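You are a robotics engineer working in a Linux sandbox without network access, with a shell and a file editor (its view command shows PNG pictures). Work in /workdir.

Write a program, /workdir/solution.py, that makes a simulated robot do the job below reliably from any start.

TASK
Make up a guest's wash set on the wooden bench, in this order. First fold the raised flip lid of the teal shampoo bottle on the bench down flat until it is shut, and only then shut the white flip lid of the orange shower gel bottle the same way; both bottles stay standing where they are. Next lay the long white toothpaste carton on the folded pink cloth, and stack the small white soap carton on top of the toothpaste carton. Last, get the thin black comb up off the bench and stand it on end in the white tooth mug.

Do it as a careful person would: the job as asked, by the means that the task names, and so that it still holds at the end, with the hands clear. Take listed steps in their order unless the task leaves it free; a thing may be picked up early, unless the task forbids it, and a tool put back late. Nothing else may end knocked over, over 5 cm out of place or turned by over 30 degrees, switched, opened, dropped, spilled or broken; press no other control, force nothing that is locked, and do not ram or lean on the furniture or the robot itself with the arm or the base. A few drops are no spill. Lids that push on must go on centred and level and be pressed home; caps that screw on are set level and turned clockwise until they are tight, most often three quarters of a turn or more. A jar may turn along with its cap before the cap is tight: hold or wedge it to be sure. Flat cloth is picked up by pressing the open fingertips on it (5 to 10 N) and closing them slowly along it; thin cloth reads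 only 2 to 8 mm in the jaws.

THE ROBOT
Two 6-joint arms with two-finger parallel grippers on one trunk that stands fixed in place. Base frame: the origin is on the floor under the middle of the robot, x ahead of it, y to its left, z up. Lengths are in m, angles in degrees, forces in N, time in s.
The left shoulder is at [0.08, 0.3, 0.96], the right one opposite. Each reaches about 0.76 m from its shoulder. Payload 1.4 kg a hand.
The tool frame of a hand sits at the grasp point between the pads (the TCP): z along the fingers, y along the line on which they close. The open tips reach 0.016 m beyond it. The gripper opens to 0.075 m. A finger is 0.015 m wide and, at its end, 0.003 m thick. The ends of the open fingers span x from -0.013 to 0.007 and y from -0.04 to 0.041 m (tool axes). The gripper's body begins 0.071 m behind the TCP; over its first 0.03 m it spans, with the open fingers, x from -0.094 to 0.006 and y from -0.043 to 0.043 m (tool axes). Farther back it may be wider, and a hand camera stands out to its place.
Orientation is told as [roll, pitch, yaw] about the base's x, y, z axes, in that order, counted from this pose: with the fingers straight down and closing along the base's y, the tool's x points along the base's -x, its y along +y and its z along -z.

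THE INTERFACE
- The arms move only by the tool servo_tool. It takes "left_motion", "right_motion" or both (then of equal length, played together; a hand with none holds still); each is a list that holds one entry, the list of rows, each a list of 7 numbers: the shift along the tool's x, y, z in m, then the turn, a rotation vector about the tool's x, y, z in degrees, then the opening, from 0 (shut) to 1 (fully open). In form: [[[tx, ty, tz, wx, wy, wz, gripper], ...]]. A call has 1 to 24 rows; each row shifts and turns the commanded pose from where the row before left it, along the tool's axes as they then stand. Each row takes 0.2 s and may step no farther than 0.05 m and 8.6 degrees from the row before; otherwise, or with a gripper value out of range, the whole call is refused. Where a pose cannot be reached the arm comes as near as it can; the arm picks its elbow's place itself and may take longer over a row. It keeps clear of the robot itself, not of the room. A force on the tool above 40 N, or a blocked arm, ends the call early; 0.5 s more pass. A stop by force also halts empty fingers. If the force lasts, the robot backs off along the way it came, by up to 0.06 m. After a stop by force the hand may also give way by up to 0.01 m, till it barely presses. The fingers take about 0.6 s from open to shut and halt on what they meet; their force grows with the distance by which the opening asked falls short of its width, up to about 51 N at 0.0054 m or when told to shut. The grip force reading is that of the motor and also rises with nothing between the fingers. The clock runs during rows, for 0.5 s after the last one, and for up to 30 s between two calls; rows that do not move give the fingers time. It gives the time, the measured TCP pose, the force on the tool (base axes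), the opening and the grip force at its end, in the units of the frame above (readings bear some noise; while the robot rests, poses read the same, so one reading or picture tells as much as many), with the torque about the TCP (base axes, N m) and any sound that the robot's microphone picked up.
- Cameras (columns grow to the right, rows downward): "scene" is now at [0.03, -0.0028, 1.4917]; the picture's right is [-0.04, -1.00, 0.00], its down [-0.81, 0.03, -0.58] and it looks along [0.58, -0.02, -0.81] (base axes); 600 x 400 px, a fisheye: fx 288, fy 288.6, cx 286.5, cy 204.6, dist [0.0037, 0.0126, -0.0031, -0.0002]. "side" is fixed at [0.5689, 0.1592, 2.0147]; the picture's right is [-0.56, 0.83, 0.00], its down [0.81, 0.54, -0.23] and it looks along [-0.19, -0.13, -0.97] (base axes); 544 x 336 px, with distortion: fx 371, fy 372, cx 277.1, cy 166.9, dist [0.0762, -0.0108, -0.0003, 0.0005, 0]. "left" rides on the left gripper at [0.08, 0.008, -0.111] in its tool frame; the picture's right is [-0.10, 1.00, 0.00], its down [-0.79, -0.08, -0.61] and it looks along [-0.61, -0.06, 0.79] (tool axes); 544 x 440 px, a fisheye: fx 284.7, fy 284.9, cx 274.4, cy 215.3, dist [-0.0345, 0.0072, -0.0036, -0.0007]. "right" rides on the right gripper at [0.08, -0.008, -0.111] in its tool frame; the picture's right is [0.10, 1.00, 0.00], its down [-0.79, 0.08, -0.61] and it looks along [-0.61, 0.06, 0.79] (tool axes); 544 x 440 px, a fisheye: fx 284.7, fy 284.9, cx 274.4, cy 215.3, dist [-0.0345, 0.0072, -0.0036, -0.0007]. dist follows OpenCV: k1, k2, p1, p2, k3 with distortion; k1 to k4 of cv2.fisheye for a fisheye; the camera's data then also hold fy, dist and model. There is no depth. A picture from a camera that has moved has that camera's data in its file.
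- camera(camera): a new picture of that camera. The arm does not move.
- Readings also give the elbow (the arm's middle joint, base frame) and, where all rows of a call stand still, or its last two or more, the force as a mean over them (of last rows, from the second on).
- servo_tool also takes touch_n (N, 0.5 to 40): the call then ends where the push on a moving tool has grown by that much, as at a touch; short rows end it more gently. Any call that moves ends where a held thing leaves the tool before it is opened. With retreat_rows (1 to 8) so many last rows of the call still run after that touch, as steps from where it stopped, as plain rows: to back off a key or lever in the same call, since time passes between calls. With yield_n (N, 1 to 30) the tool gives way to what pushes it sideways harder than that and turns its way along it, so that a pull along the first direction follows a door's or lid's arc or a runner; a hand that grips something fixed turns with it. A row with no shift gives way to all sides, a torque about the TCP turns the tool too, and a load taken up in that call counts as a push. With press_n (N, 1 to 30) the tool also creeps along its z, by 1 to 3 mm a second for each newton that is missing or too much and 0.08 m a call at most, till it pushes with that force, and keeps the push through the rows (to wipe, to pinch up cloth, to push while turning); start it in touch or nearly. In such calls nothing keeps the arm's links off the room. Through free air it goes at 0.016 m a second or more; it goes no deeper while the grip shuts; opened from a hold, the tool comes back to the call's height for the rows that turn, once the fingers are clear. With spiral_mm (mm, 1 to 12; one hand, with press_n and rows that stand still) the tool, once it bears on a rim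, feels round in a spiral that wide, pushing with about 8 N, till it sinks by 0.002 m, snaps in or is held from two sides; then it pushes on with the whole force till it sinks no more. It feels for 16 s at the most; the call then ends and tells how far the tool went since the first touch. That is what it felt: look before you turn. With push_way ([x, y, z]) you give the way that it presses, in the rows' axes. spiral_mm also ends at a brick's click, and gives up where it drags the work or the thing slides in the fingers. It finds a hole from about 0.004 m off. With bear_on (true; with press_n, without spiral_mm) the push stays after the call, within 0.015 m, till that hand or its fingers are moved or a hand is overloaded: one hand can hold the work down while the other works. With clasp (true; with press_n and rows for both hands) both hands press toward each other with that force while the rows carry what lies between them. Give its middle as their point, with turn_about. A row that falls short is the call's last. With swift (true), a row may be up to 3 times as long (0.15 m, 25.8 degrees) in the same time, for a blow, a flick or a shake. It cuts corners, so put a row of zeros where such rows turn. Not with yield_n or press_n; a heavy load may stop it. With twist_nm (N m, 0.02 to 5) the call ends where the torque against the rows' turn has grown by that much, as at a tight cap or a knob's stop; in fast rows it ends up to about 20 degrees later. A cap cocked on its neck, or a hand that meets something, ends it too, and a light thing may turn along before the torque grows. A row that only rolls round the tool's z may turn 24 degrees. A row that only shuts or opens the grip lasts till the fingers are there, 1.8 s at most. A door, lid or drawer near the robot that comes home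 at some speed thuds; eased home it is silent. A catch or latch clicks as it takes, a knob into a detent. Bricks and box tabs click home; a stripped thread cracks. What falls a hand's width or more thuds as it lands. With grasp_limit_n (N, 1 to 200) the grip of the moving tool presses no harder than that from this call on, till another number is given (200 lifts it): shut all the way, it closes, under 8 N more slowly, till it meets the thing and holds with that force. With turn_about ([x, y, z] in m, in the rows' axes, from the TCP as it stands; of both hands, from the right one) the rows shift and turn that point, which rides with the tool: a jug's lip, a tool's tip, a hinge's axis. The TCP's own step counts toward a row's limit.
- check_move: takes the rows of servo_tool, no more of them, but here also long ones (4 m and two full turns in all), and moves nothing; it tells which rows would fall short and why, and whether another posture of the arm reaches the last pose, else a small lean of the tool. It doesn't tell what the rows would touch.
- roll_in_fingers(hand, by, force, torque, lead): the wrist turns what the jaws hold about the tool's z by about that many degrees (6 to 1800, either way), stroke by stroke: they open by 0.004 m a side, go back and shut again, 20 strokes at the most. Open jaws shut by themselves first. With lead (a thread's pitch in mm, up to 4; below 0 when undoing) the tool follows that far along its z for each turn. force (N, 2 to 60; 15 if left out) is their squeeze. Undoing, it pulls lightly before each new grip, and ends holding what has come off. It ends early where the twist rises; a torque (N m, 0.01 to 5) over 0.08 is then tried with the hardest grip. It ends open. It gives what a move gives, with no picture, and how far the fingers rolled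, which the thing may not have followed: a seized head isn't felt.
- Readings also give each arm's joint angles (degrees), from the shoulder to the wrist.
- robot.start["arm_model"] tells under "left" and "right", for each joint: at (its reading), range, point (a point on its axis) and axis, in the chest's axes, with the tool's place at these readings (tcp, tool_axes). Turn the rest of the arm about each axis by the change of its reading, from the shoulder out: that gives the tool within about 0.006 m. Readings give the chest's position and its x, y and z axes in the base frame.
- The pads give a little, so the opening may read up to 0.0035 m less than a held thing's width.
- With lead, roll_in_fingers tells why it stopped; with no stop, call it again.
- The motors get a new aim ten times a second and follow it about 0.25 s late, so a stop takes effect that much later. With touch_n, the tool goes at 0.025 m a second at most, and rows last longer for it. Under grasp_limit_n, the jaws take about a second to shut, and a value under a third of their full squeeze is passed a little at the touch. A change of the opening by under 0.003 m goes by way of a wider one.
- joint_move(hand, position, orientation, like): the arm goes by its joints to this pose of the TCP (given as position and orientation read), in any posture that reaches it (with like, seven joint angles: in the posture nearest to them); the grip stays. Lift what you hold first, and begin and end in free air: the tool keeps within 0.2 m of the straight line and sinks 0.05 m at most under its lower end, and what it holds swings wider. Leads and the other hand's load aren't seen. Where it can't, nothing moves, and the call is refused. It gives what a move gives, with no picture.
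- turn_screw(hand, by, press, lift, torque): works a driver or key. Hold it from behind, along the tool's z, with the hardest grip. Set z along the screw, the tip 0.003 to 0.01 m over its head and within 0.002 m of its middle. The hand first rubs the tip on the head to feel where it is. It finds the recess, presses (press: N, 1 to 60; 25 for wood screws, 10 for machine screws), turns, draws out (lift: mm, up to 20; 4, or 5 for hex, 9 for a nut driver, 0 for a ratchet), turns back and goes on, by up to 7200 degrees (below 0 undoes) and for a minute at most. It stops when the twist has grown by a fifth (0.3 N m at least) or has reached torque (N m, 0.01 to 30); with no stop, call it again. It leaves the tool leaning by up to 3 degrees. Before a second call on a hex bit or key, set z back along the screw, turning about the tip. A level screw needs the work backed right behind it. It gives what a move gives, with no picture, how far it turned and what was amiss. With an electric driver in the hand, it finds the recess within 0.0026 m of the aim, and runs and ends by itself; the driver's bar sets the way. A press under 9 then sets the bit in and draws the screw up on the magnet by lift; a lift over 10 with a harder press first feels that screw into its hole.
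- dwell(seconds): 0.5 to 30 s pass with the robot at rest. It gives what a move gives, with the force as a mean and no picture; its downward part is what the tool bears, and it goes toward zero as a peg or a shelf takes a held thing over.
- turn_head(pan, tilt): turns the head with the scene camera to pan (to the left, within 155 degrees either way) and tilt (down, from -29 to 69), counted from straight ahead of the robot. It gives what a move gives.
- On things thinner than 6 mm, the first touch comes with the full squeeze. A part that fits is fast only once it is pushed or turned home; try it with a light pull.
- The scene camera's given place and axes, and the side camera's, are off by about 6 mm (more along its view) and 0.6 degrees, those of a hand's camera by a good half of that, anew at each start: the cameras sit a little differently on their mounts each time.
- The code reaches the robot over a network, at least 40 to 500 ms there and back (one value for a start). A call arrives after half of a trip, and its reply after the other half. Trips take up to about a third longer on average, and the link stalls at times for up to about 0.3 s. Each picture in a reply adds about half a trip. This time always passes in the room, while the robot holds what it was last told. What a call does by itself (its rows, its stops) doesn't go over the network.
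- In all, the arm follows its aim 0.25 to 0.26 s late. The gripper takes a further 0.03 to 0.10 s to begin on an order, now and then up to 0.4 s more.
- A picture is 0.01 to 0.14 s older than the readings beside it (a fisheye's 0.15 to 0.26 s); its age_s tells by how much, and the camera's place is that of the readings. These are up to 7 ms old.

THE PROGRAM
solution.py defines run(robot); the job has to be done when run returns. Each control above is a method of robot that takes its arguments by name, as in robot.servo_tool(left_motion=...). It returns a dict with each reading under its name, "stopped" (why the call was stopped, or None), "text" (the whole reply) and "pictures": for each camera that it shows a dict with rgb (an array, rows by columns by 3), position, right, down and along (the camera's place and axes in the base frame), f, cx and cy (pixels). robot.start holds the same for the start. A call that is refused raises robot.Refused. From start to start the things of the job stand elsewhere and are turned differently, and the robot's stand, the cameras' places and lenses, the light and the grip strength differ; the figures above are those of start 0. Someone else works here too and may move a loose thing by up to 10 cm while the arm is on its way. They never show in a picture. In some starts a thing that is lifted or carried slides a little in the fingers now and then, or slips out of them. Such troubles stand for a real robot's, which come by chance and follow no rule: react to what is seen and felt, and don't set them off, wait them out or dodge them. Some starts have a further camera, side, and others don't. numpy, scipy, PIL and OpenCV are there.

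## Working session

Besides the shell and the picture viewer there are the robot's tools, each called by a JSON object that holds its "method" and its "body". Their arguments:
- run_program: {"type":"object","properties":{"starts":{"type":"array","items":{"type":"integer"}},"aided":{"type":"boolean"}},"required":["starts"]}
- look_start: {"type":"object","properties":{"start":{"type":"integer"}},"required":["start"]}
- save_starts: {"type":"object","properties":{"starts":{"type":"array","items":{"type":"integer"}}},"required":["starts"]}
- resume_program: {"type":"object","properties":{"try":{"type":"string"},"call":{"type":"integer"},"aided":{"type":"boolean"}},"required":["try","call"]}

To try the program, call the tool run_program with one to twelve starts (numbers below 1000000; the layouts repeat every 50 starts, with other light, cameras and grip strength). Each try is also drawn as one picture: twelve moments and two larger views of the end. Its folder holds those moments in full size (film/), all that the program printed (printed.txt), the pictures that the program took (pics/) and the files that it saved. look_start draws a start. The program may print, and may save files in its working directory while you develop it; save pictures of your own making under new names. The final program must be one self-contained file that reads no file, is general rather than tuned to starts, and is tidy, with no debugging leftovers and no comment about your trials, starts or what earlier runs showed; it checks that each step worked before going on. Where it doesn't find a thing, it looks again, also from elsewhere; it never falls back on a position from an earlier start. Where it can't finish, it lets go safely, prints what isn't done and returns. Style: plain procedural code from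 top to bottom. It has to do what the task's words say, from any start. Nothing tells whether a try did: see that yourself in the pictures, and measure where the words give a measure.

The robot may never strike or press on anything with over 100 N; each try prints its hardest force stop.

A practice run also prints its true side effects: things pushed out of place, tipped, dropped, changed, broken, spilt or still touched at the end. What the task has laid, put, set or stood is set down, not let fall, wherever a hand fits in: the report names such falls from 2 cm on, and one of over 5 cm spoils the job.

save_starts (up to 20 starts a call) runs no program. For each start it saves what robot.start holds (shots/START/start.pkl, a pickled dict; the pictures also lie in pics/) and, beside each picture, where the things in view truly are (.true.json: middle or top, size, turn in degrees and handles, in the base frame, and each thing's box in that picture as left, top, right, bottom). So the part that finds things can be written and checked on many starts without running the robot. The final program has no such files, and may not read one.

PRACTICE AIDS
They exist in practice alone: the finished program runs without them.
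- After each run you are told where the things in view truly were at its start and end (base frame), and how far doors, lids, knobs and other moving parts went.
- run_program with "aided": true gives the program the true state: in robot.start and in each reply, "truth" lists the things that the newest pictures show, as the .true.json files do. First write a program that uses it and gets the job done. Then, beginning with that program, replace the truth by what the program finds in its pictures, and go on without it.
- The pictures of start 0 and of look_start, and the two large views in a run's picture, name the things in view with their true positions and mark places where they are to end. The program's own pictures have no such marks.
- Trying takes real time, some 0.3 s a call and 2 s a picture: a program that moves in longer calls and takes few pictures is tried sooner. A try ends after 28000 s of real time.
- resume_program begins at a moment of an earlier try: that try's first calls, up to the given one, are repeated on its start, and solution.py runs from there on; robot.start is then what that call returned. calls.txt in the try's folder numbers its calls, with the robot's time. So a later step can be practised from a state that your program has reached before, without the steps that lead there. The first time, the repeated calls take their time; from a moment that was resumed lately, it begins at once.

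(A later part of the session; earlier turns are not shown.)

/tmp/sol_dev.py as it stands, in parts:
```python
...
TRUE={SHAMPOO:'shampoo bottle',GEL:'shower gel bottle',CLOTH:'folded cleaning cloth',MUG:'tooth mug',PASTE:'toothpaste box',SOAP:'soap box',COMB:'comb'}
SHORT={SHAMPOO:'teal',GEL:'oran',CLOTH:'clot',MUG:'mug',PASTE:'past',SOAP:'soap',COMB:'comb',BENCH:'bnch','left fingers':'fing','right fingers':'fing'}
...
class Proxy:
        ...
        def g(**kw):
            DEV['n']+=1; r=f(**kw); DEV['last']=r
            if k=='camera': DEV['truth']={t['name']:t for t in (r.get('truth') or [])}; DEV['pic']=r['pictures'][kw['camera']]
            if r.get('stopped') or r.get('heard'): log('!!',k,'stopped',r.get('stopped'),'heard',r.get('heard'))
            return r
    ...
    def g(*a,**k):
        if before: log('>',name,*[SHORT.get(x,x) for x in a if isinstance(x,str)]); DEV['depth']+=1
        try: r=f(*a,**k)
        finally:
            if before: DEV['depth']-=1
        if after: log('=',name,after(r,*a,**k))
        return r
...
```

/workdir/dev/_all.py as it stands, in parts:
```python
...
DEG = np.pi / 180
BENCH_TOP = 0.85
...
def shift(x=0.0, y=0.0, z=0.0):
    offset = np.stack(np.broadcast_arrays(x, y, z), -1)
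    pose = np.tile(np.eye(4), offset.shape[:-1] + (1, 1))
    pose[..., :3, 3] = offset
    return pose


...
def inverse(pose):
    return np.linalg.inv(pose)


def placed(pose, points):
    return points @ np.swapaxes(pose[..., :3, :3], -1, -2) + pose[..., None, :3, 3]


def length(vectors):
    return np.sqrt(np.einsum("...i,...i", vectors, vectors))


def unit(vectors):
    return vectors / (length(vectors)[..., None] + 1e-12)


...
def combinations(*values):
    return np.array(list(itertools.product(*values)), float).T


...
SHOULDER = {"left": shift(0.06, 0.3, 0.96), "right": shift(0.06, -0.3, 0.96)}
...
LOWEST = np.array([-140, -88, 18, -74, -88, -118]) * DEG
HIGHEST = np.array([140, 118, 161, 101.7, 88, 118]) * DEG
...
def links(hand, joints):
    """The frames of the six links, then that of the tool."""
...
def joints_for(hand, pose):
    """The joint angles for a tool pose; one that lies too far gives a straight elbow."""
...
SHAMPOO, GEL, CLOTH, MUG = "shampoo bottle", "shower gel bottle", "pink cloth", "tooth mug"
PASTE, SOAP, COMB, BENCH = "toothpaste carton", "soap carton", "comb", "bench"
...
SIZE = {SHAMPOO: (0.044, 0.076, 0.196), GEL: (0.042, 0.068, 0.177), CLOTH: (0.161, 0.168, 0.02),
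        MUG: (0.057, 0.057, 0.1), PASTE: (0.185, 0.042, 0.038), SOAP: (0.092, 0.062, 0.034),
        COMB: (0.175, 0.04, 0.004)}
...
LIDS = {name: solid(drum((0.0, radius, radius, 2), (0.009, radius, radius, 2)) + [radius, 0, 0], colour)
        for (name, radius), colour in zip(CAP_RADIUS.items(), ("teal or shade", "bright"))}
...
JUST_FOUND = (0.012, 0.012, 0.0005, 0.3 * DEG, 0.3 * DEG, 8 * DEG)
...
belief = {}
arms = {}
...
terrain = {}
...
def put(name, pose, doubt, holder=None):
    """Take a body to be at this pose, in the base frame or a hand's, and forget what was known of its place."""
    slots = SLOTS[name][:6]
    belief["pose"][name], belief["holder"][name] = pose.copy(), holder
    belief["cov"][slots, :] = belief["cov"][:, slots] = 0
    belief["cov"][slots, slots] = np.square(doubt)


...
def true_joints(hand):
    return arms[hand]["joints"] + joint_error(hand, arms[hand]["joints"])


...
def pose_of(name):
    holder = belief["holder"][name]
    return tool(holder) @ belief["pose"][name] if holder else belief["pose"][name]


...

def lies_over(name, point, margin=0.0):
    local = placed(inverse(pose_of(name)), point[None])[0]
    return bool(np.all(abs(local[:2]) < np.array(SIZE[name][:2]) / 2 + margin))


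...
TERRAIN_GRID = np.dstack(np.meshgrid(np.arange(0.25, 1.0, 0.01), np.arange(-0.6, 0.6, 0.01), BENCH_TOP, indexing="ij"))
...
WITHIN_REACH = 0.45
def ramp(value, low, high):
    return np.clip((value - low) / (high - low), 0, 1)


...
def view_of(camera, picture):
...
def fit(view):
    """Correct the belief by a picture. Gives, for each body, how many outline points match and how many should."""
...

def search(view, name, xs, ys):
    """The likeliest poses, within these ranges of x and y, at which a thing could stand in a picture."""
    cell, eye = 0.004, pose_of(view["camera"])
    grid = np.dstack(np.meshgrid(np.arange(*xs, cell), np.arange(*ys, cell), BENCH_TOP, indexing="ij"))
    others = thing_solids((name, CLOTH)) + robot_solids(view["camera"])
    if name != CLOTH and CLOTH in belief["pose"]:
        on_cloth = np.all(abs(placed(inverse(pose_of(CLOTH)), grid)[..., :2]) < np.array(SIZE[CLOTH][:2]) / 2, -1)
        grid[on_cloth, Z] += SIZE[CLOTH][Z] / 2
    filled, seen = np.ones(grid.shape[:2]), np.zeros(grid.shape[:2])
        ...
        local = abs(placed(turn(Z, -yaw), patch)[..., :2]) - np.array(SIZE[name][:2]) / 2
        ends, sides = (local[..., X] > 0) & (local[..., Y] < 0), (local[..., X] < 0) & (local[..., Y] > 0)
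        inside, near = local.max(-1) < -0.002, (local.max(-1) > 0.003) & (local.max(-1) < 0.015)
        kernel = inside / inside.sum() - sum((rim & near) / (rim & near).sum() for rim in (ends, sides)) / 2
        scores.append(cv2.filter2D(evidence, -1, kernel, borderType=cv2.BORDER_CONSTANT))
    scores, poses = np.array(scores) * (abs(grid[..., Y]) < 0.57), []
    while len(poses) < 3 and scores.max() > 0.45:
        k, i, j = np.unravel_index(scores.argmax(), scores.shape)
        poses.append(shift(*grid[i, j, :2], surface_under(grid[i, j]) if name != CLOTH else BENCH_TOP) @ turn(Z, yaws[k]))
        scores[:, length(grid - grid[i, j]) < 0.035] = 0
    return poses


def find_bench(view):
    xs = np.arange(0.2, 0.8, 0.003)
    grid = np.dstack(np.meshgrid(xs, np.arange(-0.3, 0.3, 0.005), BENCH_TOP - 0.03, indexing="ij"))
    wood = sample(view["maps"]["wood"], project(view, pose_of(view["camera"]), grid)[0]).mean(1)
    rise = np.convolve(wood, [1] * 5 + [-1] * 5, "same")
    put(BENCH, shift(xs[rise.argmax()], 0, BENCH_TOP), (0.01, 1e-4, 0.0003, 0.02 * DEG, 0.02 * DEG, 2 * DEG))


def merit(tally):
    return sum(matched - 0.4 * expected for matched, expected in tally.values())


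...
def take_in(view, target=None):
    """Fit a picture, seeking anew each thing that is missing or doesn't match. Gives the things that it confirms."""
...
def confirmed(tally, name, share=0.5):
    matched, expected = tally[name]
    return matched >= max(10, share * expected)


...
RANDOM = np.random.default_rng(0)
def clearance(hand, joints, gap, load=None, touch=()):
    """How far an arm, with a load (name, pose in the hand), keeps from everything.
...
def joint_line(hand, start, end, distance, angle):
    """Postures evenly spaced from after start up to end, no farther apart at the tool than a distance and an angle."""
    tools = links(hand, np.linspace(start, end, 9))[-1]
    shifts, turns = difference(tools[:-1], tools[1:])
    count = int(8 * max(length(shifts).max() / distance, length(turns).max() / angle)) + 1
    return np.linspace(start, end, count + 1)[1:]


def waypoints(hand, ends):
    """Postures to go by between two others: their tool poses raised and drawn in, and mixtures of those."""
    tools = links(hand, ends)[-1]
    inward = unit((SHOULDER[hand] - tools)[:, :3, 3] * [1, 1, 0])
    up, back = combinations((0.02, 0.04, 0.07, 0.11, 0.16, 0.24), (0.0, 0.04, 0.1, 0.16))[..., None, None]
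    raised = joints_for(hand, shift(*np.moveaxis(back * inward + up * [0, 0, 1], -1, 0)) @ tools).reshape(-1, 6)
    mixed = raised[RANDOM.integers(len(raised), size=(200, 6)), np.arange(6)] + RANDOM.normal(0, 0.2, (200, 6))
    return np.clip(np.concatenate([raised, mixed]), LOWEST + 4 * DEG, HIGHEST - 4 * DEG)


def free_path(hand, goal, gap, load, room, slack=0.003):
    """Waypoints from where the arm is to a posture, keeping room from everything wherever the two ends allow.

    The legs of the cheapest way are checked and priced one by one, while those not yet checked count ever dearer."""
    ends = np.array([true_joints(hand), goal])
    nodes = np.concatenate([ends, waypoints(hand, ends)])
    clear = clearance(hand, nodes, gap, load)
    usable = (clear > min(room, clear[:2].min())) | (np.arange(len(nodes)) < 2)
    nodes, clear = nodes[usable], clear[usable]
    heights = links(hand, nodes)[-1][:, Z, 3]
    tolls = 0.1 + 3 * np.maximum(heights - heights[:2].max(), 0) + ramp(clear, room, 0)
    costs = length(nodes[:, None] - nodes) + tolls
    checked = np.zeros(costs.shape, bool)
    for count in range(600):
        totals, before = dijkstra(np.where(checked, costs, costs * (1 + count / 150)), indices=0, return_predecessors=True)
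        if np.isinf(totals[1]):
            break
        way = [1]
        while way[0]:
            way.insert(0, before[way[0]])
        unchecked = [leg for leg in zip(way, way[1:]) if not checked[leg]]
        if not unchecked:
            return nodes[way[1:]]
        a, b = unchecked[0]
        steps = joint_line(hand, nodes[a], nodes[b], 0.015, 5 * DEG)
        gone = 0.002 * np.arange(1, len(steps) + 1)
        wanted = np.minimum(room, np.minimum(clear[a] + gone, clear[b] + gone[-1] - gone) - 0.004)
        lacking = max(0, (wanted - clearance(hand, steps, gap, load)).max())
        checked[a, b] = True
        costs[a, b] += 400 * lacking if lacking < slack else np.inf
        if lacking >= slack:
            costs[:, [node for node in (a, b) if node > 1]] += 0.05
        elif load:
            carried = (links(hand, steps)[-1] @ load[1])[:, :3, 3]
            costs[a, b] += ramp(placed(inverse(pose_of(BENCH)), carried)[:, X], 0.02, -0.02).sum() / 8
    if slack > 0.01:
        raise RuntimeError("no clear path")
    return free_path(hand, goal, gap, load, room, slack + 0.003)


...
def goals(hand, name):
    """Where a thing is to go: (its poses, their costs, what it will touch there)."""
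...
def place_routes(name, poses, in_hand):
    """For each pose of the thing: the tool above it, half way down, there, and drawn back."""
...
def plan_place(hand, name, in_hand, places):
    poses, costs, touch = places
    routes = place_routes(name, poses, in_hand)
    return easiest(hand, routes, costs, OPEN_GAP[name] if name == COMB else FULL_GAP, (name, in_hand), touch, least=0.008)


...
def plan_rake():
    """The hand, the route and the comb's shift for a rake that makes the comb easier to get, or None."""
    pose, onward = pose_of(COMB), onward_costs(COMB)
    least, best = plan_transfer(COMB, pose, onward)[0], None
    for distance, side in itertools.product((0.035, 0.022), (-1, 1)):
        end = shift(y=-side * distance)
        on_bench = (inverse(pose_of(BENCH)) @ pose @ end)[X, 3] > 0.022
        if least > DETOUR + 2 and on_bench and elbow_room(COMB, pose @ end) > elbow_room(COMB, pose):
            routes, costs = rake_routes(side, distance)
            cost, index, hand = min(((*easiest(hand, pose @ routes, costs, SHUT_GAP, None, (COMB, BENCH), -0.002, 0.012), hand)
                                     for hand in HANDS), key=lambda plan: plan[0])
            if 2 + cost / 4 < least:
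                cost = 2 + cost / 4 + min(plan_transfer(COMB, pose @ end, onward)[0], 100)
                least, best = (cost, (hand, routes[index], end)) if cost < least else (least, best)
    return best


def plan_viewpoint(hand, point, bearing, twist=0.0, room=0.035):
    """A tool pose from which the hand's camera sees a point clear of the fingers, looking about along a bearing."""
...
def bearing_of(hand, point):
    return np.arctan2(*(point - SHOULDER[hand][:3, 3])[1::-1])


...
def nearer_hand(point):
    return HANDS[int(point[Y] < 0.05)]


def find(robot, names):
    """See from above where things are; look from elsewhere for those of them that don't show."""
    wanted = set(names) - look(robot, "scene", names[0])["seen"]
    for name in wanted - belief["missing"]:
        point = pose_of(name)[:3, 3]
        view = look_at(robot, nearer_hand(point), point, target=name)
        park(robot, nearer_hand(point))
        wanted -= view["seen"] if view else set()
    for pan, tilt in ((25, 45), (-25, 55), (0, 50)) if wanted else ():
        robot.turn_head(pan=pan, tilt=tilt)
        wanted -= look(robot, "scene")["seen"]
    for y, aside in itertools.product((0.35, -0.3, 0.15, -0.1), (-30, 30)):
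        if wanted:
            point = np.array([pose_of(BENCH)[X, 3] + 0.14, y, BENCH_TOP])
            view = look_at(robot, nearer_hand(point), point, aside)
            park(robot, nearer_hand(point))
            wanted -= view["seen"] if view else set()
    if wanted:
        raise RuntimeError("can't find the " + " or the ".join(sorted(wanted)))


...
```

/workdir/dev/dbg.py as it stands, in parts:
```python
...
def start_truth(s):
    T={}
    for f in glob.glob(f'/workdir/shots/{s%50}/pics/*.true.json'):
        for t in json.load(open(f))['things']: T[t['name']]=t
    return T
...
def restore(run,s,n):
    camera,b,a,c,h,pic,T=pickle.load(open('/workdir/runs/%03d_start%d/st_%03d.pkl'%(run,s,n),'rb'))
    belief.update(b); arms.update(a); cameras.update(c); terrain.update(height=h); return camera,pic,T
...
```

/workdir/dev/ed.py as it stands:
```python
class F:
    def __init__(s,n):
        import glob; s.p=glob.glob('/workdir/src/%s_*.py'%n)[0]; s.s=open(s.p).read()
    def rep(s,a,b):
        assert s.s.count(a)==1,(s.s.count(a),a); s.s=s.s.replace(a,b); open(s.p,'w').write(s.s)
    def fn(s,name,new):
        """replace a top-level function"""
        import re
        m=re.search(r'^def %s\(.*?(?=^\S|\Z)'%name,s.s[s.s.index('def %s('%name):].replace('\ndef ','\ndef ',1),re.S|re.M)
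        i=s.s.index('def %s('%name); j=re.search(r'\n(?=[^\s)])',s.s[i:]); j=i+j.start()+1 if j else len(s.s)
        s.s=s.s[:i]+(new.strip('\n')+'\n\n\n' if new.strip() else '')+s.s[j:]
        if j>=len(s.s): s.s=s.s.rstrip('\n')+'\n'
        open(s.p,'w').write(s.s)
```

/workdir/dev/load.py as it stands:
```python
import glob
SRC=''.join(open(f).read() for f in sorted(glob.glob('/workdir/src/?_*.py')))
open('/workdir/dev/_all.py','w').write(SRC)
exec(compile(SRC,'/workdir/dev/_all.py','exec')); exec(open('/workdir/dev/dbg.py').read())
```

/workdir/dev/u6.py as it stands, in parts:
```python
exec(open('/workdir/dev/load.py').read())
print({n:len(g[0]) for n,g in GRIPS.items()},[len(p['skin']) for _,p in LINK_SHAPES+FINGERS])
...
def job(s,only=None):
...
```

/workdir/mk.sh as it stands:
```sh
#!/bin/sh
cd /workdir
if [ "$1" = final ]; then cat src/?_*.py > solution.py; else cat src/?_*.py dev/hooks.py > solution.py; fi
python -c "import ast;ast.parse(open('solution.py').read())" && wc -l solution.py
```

View /workdir/view/a.png

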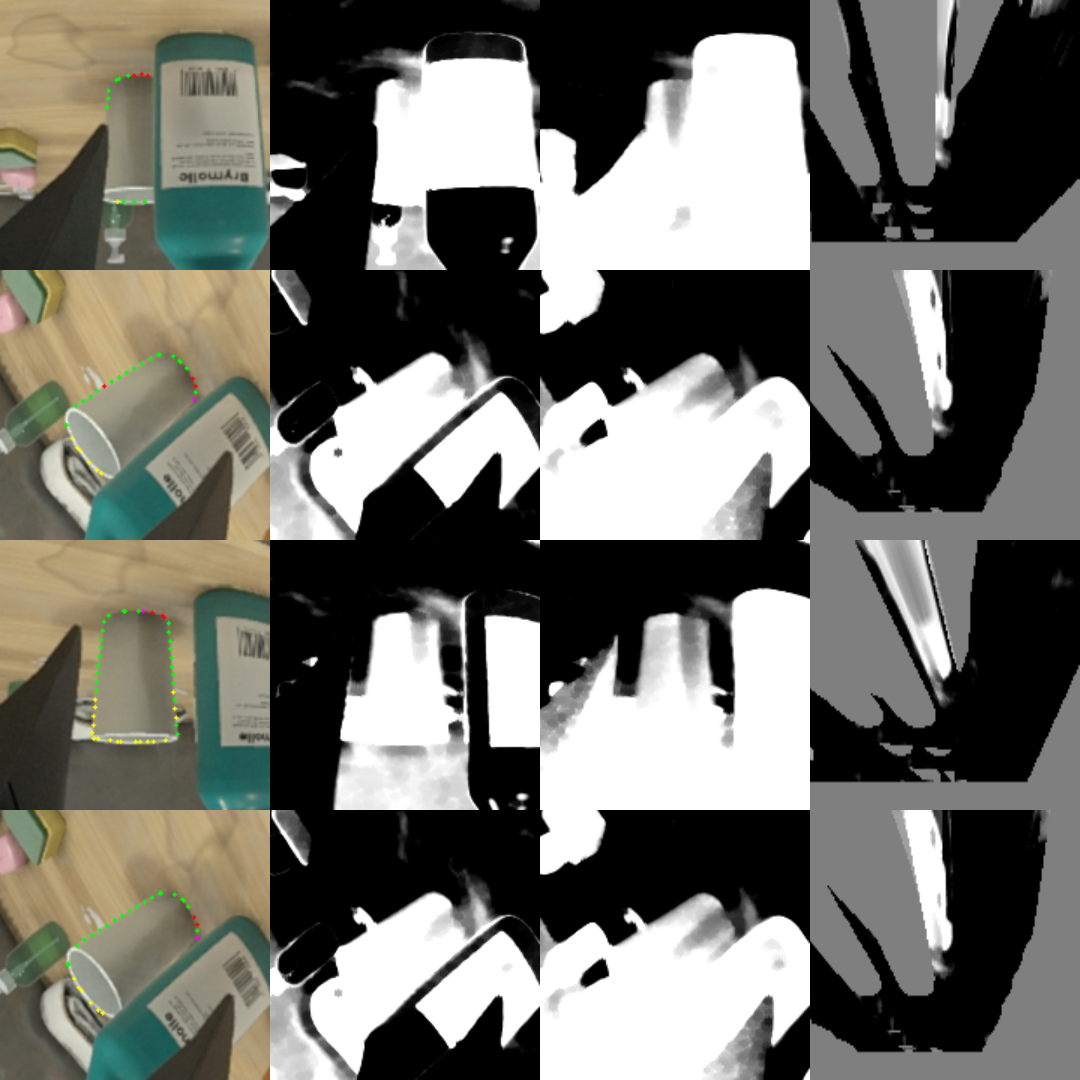

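```bash
cd /workdir && export OPENBLAS_NUM_THREADS=1 && cat > dev/y1.py <<'E'
# cache every carry of the planned job on the true layouts
exec(open('/workdir/dev/u6.py').read().split("if __name__")[0])
fp=free_path; C=[]
def free_path(h,goal,gap,load,room,slack=0.003):
    if load and slack==0.003: C.append((s,copy.deepcopy(belief),copy.deepcopy(arms),h,goal,gap,load))
    return goal[None]
for s in map(int,sys.argv[2:]): job(s)
pickle.dump(C,open('/tmp/carry%s.pkl'%sys.argv[1],'wb'))
E
cat > dev/x4.py <<'E'
# gains of true and false candidates for a thing taken to be missing
exec(open('/workdir/dev/load.py').read())
exec(SRC[SRC.index('def search'):SRC.index('def find_bench')].replace('> 0.45','> 0.38').replace('poses.append(shift','SC.append(scores.max()); poses.append(shift'))
R=np.random.default_rng(int(sys.argv[1])); files=sorted(glob.glob('runs/02[2367]_*/st_*.pkl'))
files=[f for f in files if 5<int(f[-7:-4])<(20 if sys.argv[1]=='1' else 50) and '023_start39' not in f]
for f in R.permutation(files)[:int(sys.argv[2])]:
    run,s,n=int(f[5:8]),int(f.split('start')[1].split('/')[0]),int(f[-7:-4]); cam,pic,T=restore(run,s,n); T=dict(start_truth(s),**T)
    if len(belief['missing'])>1: continue
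    v=view_of(cam,pic); b0=copy.deepcopy(belief)
    for name in (MUG,COMB,SOAP,PASTE):
        belief.update(copy.deepcopy(b0)); belief['pose'].pop(name,None); prior=copy.deepcopy(belief); t0=fit(v); SC=[]; e=pose_of(BENCH)[0,3]
        for p,sc in zip(search(v,name,(e-.05,e+WITHIN_REACH),(-.62,.62)),SC):
            belief.update(copy.deepcopy(prior)); put(name,p,JUST_FOUND); t=fit(v); d=length((pose_of(name)[:3,3]-T[TRUE[name]]['centre'])[:2])
            print(f[5:],cam,SHORT[name],'TRUE' if d<.035 else 'FALSE','%.2f'%sc,*t[name],'%.1f'%(merit(t)-merit(t0)-.08*t[name][1]),'%.3f %.3f'%tuple(pose_of(name)[:2,3]-[e,0]),flush=True)
E
(python dev/y1.py a $(seq 0 39) > /tmp/y1.txt 2>&1 &  python dev/x4.py 1 130 > /tmp/x4.txt 2>&1; wait); tail -3 /tmp/y1.txt | cut -c1-200; wc -l /tmp/x4.txt
```

```text
Still running in the background as job /tmp/bash_jobs.1000/1865787479c3 (pid 8683).
```

```bash
cd /workdir && cat /tmp/bash_jobs.1000/1865787479c3/stdout; grep -c FAIL /tmp/y1.txt; for n in mug comb soap past; do echo == $n; awk -v n=$n '$3==n && $4=="FALSE" && $6>=10 && $6>=0.6*$7 && $8>2' /tmp/x4.txt | sort -k8,8gr | head -8; awk -v n=$n '$3==n && $4=="TRUE"{k=($8>8)?"g>8":($8>5)?"g5-8":"g<5"; k=k (($5>.45)?" s>.45":($5>.41)?" s.41-.45":" s<.41"); c[k]++} END{for(k in c) printf "%s:%d; ",k,c[k]; print ""}' /tmp/x4.txt; done
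```

```text
37 24s r-0,70 | l-0,70 | past l x15 yaw180 roll0 lean28 c0.2+0.6 n0 111 | soap l x0 yaw-0 roll0 lean35 c0.4+0.0 n0 111 | comb r x-68 yaw180 roll0 lean-32 c0.9+0.0 n0 111
38 22s r-0,70 | r-0,70 | past l x15 yaw-168 roll0 lean48 c3.9+1.3 n0 111 | soap l x30 yaw180 roll0 lean48 c7.2+0.5 n0 111 | comb r x-60 yaw168 roll0 lean-15 c2.8+0.0 n0 111
39 46s r-0,70 | l-0,70 | past l x15 yaw180 roll0 lean28 c0.2+0.7 n0 111 | soap l x0 yaw180 roll0 lean35 c0.4+0.0 n0 111 | comb r x60 yaw-0 roll0 lean-25 c0.0+0.0 n0 111
730 /tmp/x4.txt
0
== mug
023_start34/st_008.pkl left mug FALSE 0.43 24 31 13.3 0.199 -0.358
022_start28/st_008.pkl left mug FALSE 0.41 25 28 13.0 0.096 -0.363
027_start59/st_012.pkl left mug FALSE 0.50 14 20 5.4 0.093 -0.423
026_start39/st_012.pkl left mug FALSE 0.40 12 20 5.2 0.335 0.412
023_start37/st_008.pkl left mug FALSE 0.39 21 26 3.9 0.122 -0.376
026_start53/st_012.pkl left mug FALSE 0.45 15 22 3.0 0.094 -0.417
026_start51/st_008.pkl left mug FALSE 0.43 15 25 2.8 0.090 -0.422
g>8 s.41-.45:2; g5-8 s.41-.45:3; g>8 s>.45:38; g>8 s<.41:2; 
== comb
027_start55/st_017.pkl right comb FALSE 0.39 34 45 13.6 0.066 -0.088
023_start37/st_015.pkl right comb FALSE 0.44 40 56 12.9 0.022 -0.085
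026_start51/st_017.pkl right comb FALSE 0.47 35 53 12.8 0.071 -0.132
026_start52/st_008.pkl left comb FALSE 0.51 31 43 12.4 0.048 -0.017
026_start79/st_008.pkl left comb FALSE 0.45 21 26 12.1 0.355 -0.577
022_start14/st_015.pkl right comb FALSE 0.48 36 55 11.0 0.043 -0.008
023_start30/st_017.pkl right comb FALSE 0.47 32 45 11.0 0.024 -0.028
023_start29/st_008.pkl left comb FALSE 0.44 35 50 10.4 0.040 0.036
g>8 s.41-.45:14; g5-8 s.41-.45:6; g5-8 s>.45:8; g>8 s>.45:95; g5-8 s<.41:2; g<5 s>.45:4; g>8 s<.41:5; 
== soap
026_start79/st_015.pkl right soap FALSE 0.57 26 30 11.0 0.328 0.529
026_start89/st_019.pkl right soap FALSE 0.51 14 17 9.8 0.329 0.467
023_start37/st_015.pkl right soap FALSE 0.43 15 16 9.5 0.409 0.505
022_start18/st_015.pkl right soap FALSE 0.57 23 28 8.6 0.331 0.485
023_start34/st_015.pkl right soap FALSE 0.61 17 20 8.0 0.320 0.540
027_start51/st_015.pkl right soap FALSE 0.61 21 27 8.0 0.332 0.408
022_start23/st_015.pkl right soap FALSE 0.42 19 26 7.1 0.381 0.501
022_start19/st_015.pkl right soap FALSE 0.47 19 25 7.0 0.378 0.498
g>8 s.41-.45:2; g>8 s>.45:77; g<5 s>.45:1; g<5 s<.41:2; g>8 s<.41:1; 
== past
022_start19/st_012.pkl left past FALSE 0.48 51 73 14.0 0.068 0.404
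023_start38/st_012.pkl left past FALSE 0.56 49 74 13.5 0.131 0.310
023_start37/st_008.pkl left past FALSE 0.40 27 35 13.4 0.221 0.364
023_start34/st_015.pkl right past FALSE 0.47 25 27 12.0 0.377 0.509
026_start89/st_014.pkl left past FALSE 0.43 31 36 11.7 0.119 0.382
026_start39/st_014.pkl left past FALSE 0.38 28 32 11.6 0.111 0.371
027_start51/st_015.pkl right past FALSE 0.43 27 30 11.2 0.388 0.391
022_start10/st_015.pkl right past FALSE 0.45 21 24 9.9 0.385 0.423
g>8 s.41-.45:6; g5-8 s>.45:8; g>8 s>.45:112; g5-8 s<.41:1; g<5 s>.45:9; g>8 s<.41:5; g<5 s.41-.45:5; 
```

```bash
cd /workdir && export OPENBLAS_NUM_THREADS=1 && cat > dev/y2.py <<'E'
# how much of each carry runs off the bench
exec(open('/workdir/dev/load.py').read())
if len(sys.argv)>2: exec(open(sys.argv[2]).read())
C=pickle.load(open('/tmp/carrya.pkl','rb')); tot={}; rows=[]
for s,b,a,h,goal,gap,load in C:
    if SHORT[load[0]] not in sys.argv[1]: continue
    belief.update(b); arms.update(a); terrain['height']=np.zeros(TERRAIN_GRID.shape[:2]); t0=time.process_time()
    try: way=free_path(h,goal,gap,load,.02)
    except RuntimeError: print(s,'NOPATH'); continue
    dt=time.process_time()-t0; P=np.vstack([true_joints(h),way]); st=np.concatenate([joint_line(h,p,q,.028,4.9*DEG) for p,q in zip(P,P[1:])])
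    L=links(h,st)[-1]@load[1]; c=placed(L,np.array([[0,0,SIZE[load[0]][2]/2]]))[:,0]; x=c[:,0]-pose_of(BENCH)[0,3]; cl=clearance(h,st,gap,load)
    rows.append((len(st),(x<.01).sum(),(x<.04).sum(),c[:,2].max()-.85,dt))
    if (x<.01).any(): print(s,SHORT[load[0]],h[0],'rows %d off %d near %d  x start %.0f min %.0f zmax %.0f clear %.0f %.1fs'%(len(st),(x<.01).sum(),(x<.04).sum(),x[0]*1000,x.min()*1000,(c[:,2].max()-.85)*1000,cl.min()*1000,dt))
print(len(rows),'mean rows, off, near, zmax, time',np.mean(rows,0))
E
python dev/y2.py comb > /tmp/a1 & python dev/y2.py past,soap > /tmp/a2; wait; cat /tmp/a1 /tmp/a2; python - <<'E'
exec(open('/workdir/dev/load.py').read())
cam,pic,T=restore(27,58,124); v=view_of(cam,pic); take_in(v); h='right'; load=(COMB,belief['pose'][COMB])
i=plan_place(h,COMB,load[1],goals(h,COMB))[1]; goal=joints_for(h,place_routes(COMB,goals(h,COMB)[0][i],load[1])[0])
for k in range(3):
    way=free_path(h,goal,.04,load,.02); P=np.vstack([true_joints(h),way]); st=np.concatenate([joint_line(h,p,q,.028,4.9*DEG) for p,q in zip(P,P[1:])]); L=links(h,st)[-1]@load[1]
    print((P/DEG).round()); print(((L[:,0,3]-pose_of(BENCH)[0,3])*1000).round().astype(int))
E
```

```text
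0 comb r rows 34 off 14 near 22  x start 10 min -9 zmax 233 clear 22 0.6s
1 comb r rows 39 off 25 near 37  x start 28 min 1 zmax 233 clear 24 0.6s
13 comb r rows 31 off 2 near 16  x start 37 min 6 zmax 233 clear 24 0.4s
17 comb r rows 40 off 27 near 34  x start 41 min -123 zmax 257 clear 17 2.0s
20 comb l rows 35 off 4 near 20  x start 6 min 6 zmax 248 clear 20 0.2s
30 comb r rows 35 off 2 near 21  x start 23 min 8 zmax 253 clear 20 0.8s
31 comb r rows 38 off 2 near 7  x start 53 min -4 zmax 319 clear 19 1.3s
33 comb r rows 38 off 23 near 37  x start 48 min -9 zmax 253 clear 24 0.8s
41 mean rows, off, near, zmax, time [34.12  2.41 14.07  0.24  0.65]
2 soap l rows 20 off 1 near 8  x start 34 min 8 zmax 145 clear 28 0.3s
3 soap l rows 21 off 2 near 7  x start 24 min -4 zmax 120 clear 19 0.2s
20 soap l rows 20 off 2 near 7  x start 23 min -4 zmax 117 clear 19 0.3s
24 soap l rows 21 off 1 near 8  x start 35 min 2 zmax 157 clear 27 0.3s
26 soap l rows 25 off 1 near 9  x start 35 min 6 zmax 219 clear 30 0.3s
28 soap l rows 19 off 1 near 7  x start 30 min 3 zmax 157 clear 25 0.3s
80 mean rows, off, near, zmax, time [16.84  0.1   1.94  0.1   0.15]
[[ 47.  50.  37.  90.  -4. -50.]
 [ 34. -20. 111.   5. -34.  -5.]
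 [ -9. -30. 125. -11. -29.   2.]
 [ -5.  -5. 113. -23. -25.   1.]]
[ 21  22  23  23  23  24  23  23  22  20  18  16  13   9   4  -1  -7 -14 -21 -30 -39 -20  -3  12  26  37  47  56  62  66  69  70  94 119 144 170]
[[ 47.  50.  37.  90.  -4. -50.]
 [ 46.  21.  22.  80. -29. -60.]
 [ -5.  -5. 113. -23. -25.   1.]]
[ 25  29  32  35  38  40  41  41  41  40  38  35  30  25  19  38  57  75  91 107 122 135 147 157 166 174 180 184 187 188 188 185 182 176 170]
[[ 47.  50.  37.  90.  -4. -50.]
 [ 53. -11. 118.  19. -18. -23.]
 [ -9. -30. 125. -11. -29.   2.]
 [ -5.  -5. 113. -23. -25.   1.]]
[  14    7   -2  -11  -21  -32  -43  -55  -68  -82  -95 -110  -91  -73  -55  -38  -22   -6    8   21   32   42   51   58   63   67   69   70   94  119  144  170]
```

```bash
cd /workdir && export OPENBLAS_NUM_THREADS=1 && python - <<'E'
exec(open('/workdir/dev/ed.py').read())
d=F('d')
d.fn('waypoints','''
def in_from_edge(poses):
    return (inverse(pose_of(BENCH)) @ poses)[..., X, 3]


def waypoints(hand, ends, load):
    """Postures to go by between two others: their tool poses raised and drawn in, and mixtures of those.

    A load is kept over the bench in most of them."""
    tools = links(hand, ends)[-1]
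    inward = unit((SHOULDER[hand] - tools)[:, :3, 3] * [1, 1, 0])
    up, back = combinations((0.02, 0.04, 0.07, 0.11, 0.16, 0.24), (0.0, 0.04, 0.1, 0.16))[..., None, None]
    raised = joints_for(hand, shift(*np.moveaxis(back * inward + up * [0, 0, 1], -1, 0)) @ tools).reshape(-1, 6)
    mixed = raised[RANDOM.integers(len(raised), size=(200, 6)), np.arange(6)] + RANDOM.normal(0, 0.2, (200, 6))
    if load:
        tools = links(hand, ends[0] + RANDOM.uniform(0, 1, (300, 6)) * (ends[1] - ends[0]) + RANDOM.normal(0, 0.15, (300, 6)))[-1]
        forward = RANDOM.uniform(0.04, 0.14, 300) - in_from_edge(tools @ load[1])
        mixed = np.concatenate([mixed[:100], joints_for(hand, shift(np.maximum(forward, 0), 0, RANDOM.uniform(0, 0.1, 300)) @ tools)])
    return np.clip(np.concatenate([raised, mixed]), LOWEST + 4 * DEG, HIGHEST - 4 * DEG)
''')
d.rep('waypoints(hand, ends)])','waypoints(hand, ends, load)])')
d.rep('''    costs = length(nodes[:, None] - nodes) + tolls
''','''    costs = length(nodes[:, None] - nodes)
    if load:
        between = (nodes[:, None] + share * (nodes - nodes[:, None]) for share in (0.17, 0.5, 0.83))
        costs *= 1 + sum(np.clip(0.07 - in_from_edge(links(hand, joints)[-1] @ load[1]), 0, 0.1) for joints in between) * 25
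    costs += tolls
''')
d.rep('''        elif load:
            carried = (links(hand, steps)[-1] @ load[1])[:, :3, 3]
            costs[a, b] += ramp(placed(inverse(pose_of(BENCH)), carried)[:, X], 0.02, -0.02).sum() / 8
''','')
E
python dev/y2.py comb > /tmp/a1 & python dev/y2.py past,soap > /tmp/a2; wait; cat /tmp/a1 /tmp/a2
```

```text
0 comb r rows 34 off 3 near 6  x start 16 min -9 zmax 270 clear 17 1.9s
41 mean rows, off, near, zmax, time [34.76  0.07  1.05  0.25  2.44]
80 mean rows, off, near, zmax, time [16.3   0.    0.23  0.11  0.78]
```

```bash
cd /workdir && export OPENBLAS_NUM_THREADS=1 && python - <<'E'
exec(open('/workdir/dev/ed.py').read())
d=F('d')
d.fn('in_from_edge','')
d.rep('''        on_bench = (inverse(pose_of(BENCH)) @ pose @ end)[X, 3] > 0.022
''','''        on_bench = in_from_edge(pose @ end) > 0.022
''')
b=F('b')
b.rep('''def lies_over(''','''def in_from_edge(poses):
    return (inverse(pose_of(BENCH)) @ poses)[..., X, 3]


def lies_over(''')
c=F('c')
c.rep('''    return matched >= max(10, share * expected)
''','''    return matched >= max(10, share * expected) and (belief["holder"][name] or in_from_edge(pose_of(name)) > 0)
''')
e=F('e')
e.rep('''    for y, aside in itertools.product((0.35, -0.3, 0.15, -0.1), (-30, 30)):
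        if wanted:
            point = np.array([pose_of(BENCH)[X, 3] + 0.14, y, BENCH_TOP])
''','''    for point, aside in hiding_places():
        if wanted:
''')
e.rep('''def find(robot, names):''','''def hiding_places():
    """Points worth a near look, each with the side to look from: behind the bottles, then all along the bench."""
    bottles = [pose_of(name)[:3, 3] for name in LIDS if name in belief["pose"]]
    behind = [foot + 0.1 * unit((foot - pose_of("scene")[:3, 3]) * [1, 1, 0]) for foot in bottles]
    along = [np.array([pose_of(BENCH)[X, 3] + 0.14, y, BENCH_TOP]) for y in (0.35, -0.3, 0.15, -0.1)]
    return [*itertools.product(behind, (60, 35, -35)), *itertools.product(along, (-30, 30))]


def find(robot, names):''')
E
cat > dev/x5.py <<'E'
exec(open('/workdir/dev/load.py').read())
cam,pic,T=restore(27,54,25)
for p,a in hiding_places():
    h=nearer_hand(p); g=plan_viewpoint(h,p,bearing_of(h,p)+a*DEG)
    if g is None: print(p,a,None); continue
    e=g@belief['pose'][h]; r=p-e[:3,3]; print(p,a,h,'eye',e[:3,3],'bearing %.0f down %.0f dist %.2f'%(np.arctan2(r[1],r[0])/DEG,np.arcsin(-r[2]/length(r))/DEG,length(r)))
E
python dev/x5.py
```

```text
[ 0.61 -0.29  0.85] 60 right eye [ 0.48 -0.52  1.03] bearing 61 down 35 dist 0.32
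[ 0.61 -0.29  0.85] 35 right eye [ 0.36 -0.47  1.07] bearing 36 down 35 dist 0.38
[ 0.61 -0.29  0.85] -35 right eye [ 0.39 -0.48  0.99] bearing 41 down 25 dist 0.32
[ 0.62 -0.15  0.85] 60 right eye [ 0.53 -0.48  1.01] bearing 75 down 25 dist 0.38
[ 0.62 -0.15  0.85] 35 right eye [ 0.56 -0.49  1.01] bearing 80 down 25 dist 0.38
[ 0.62 -0.15  0.85] -35 right eye [0.33 0.05 1.01] bearing -35 down 25 dist 0.38
[0.53 0.35 0.85] -30 left eye [0.35 0.43 1.04] bearing -24 down 45 dist 0.27
[0.53 0.35 0.85] 30 left eye [0.37 0.24 1.04] bearing 36 down 45 dist 0.27
[ 0.53 -0.3   0.85] -30 right eye [ 0.25 -0.22  0.99] bearing -15 down 25 dist 0.32
[ 0.53 -0.3   0.85] 30 right eye [ 0.3  -0.43  1.03] bearing 30 down 35 dist 0.32
[0.53 0.15 0.85] -30 left eye [0.4  0.29 1.04] bearing -48 down 45 dist 0.27
[0.53 0.15 0.85] 30 left eye [0.34 0.11 1.04] bearing 12 down 45 dist 0.27
[ 0.53 -0.1   0.85] -30 right eye [ 0.24 -0.07  0.99] bearing -7 down 25 dist 0.32
[ 0.53 -0.1   0.85] 30 right eye [ 0.26 -0.14  1.12] bearing 8 down 45 dist 0.38
```

```bash
cd /workdir && sed -i 's/itertools.product(behind, (60, 35, -35))/itertools.product(behind, (60, 30))/' src/e_move.py && ./mk.sh && cp solution.py /tmp/sol_dev.py
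```

```text
1643 solution.py
```

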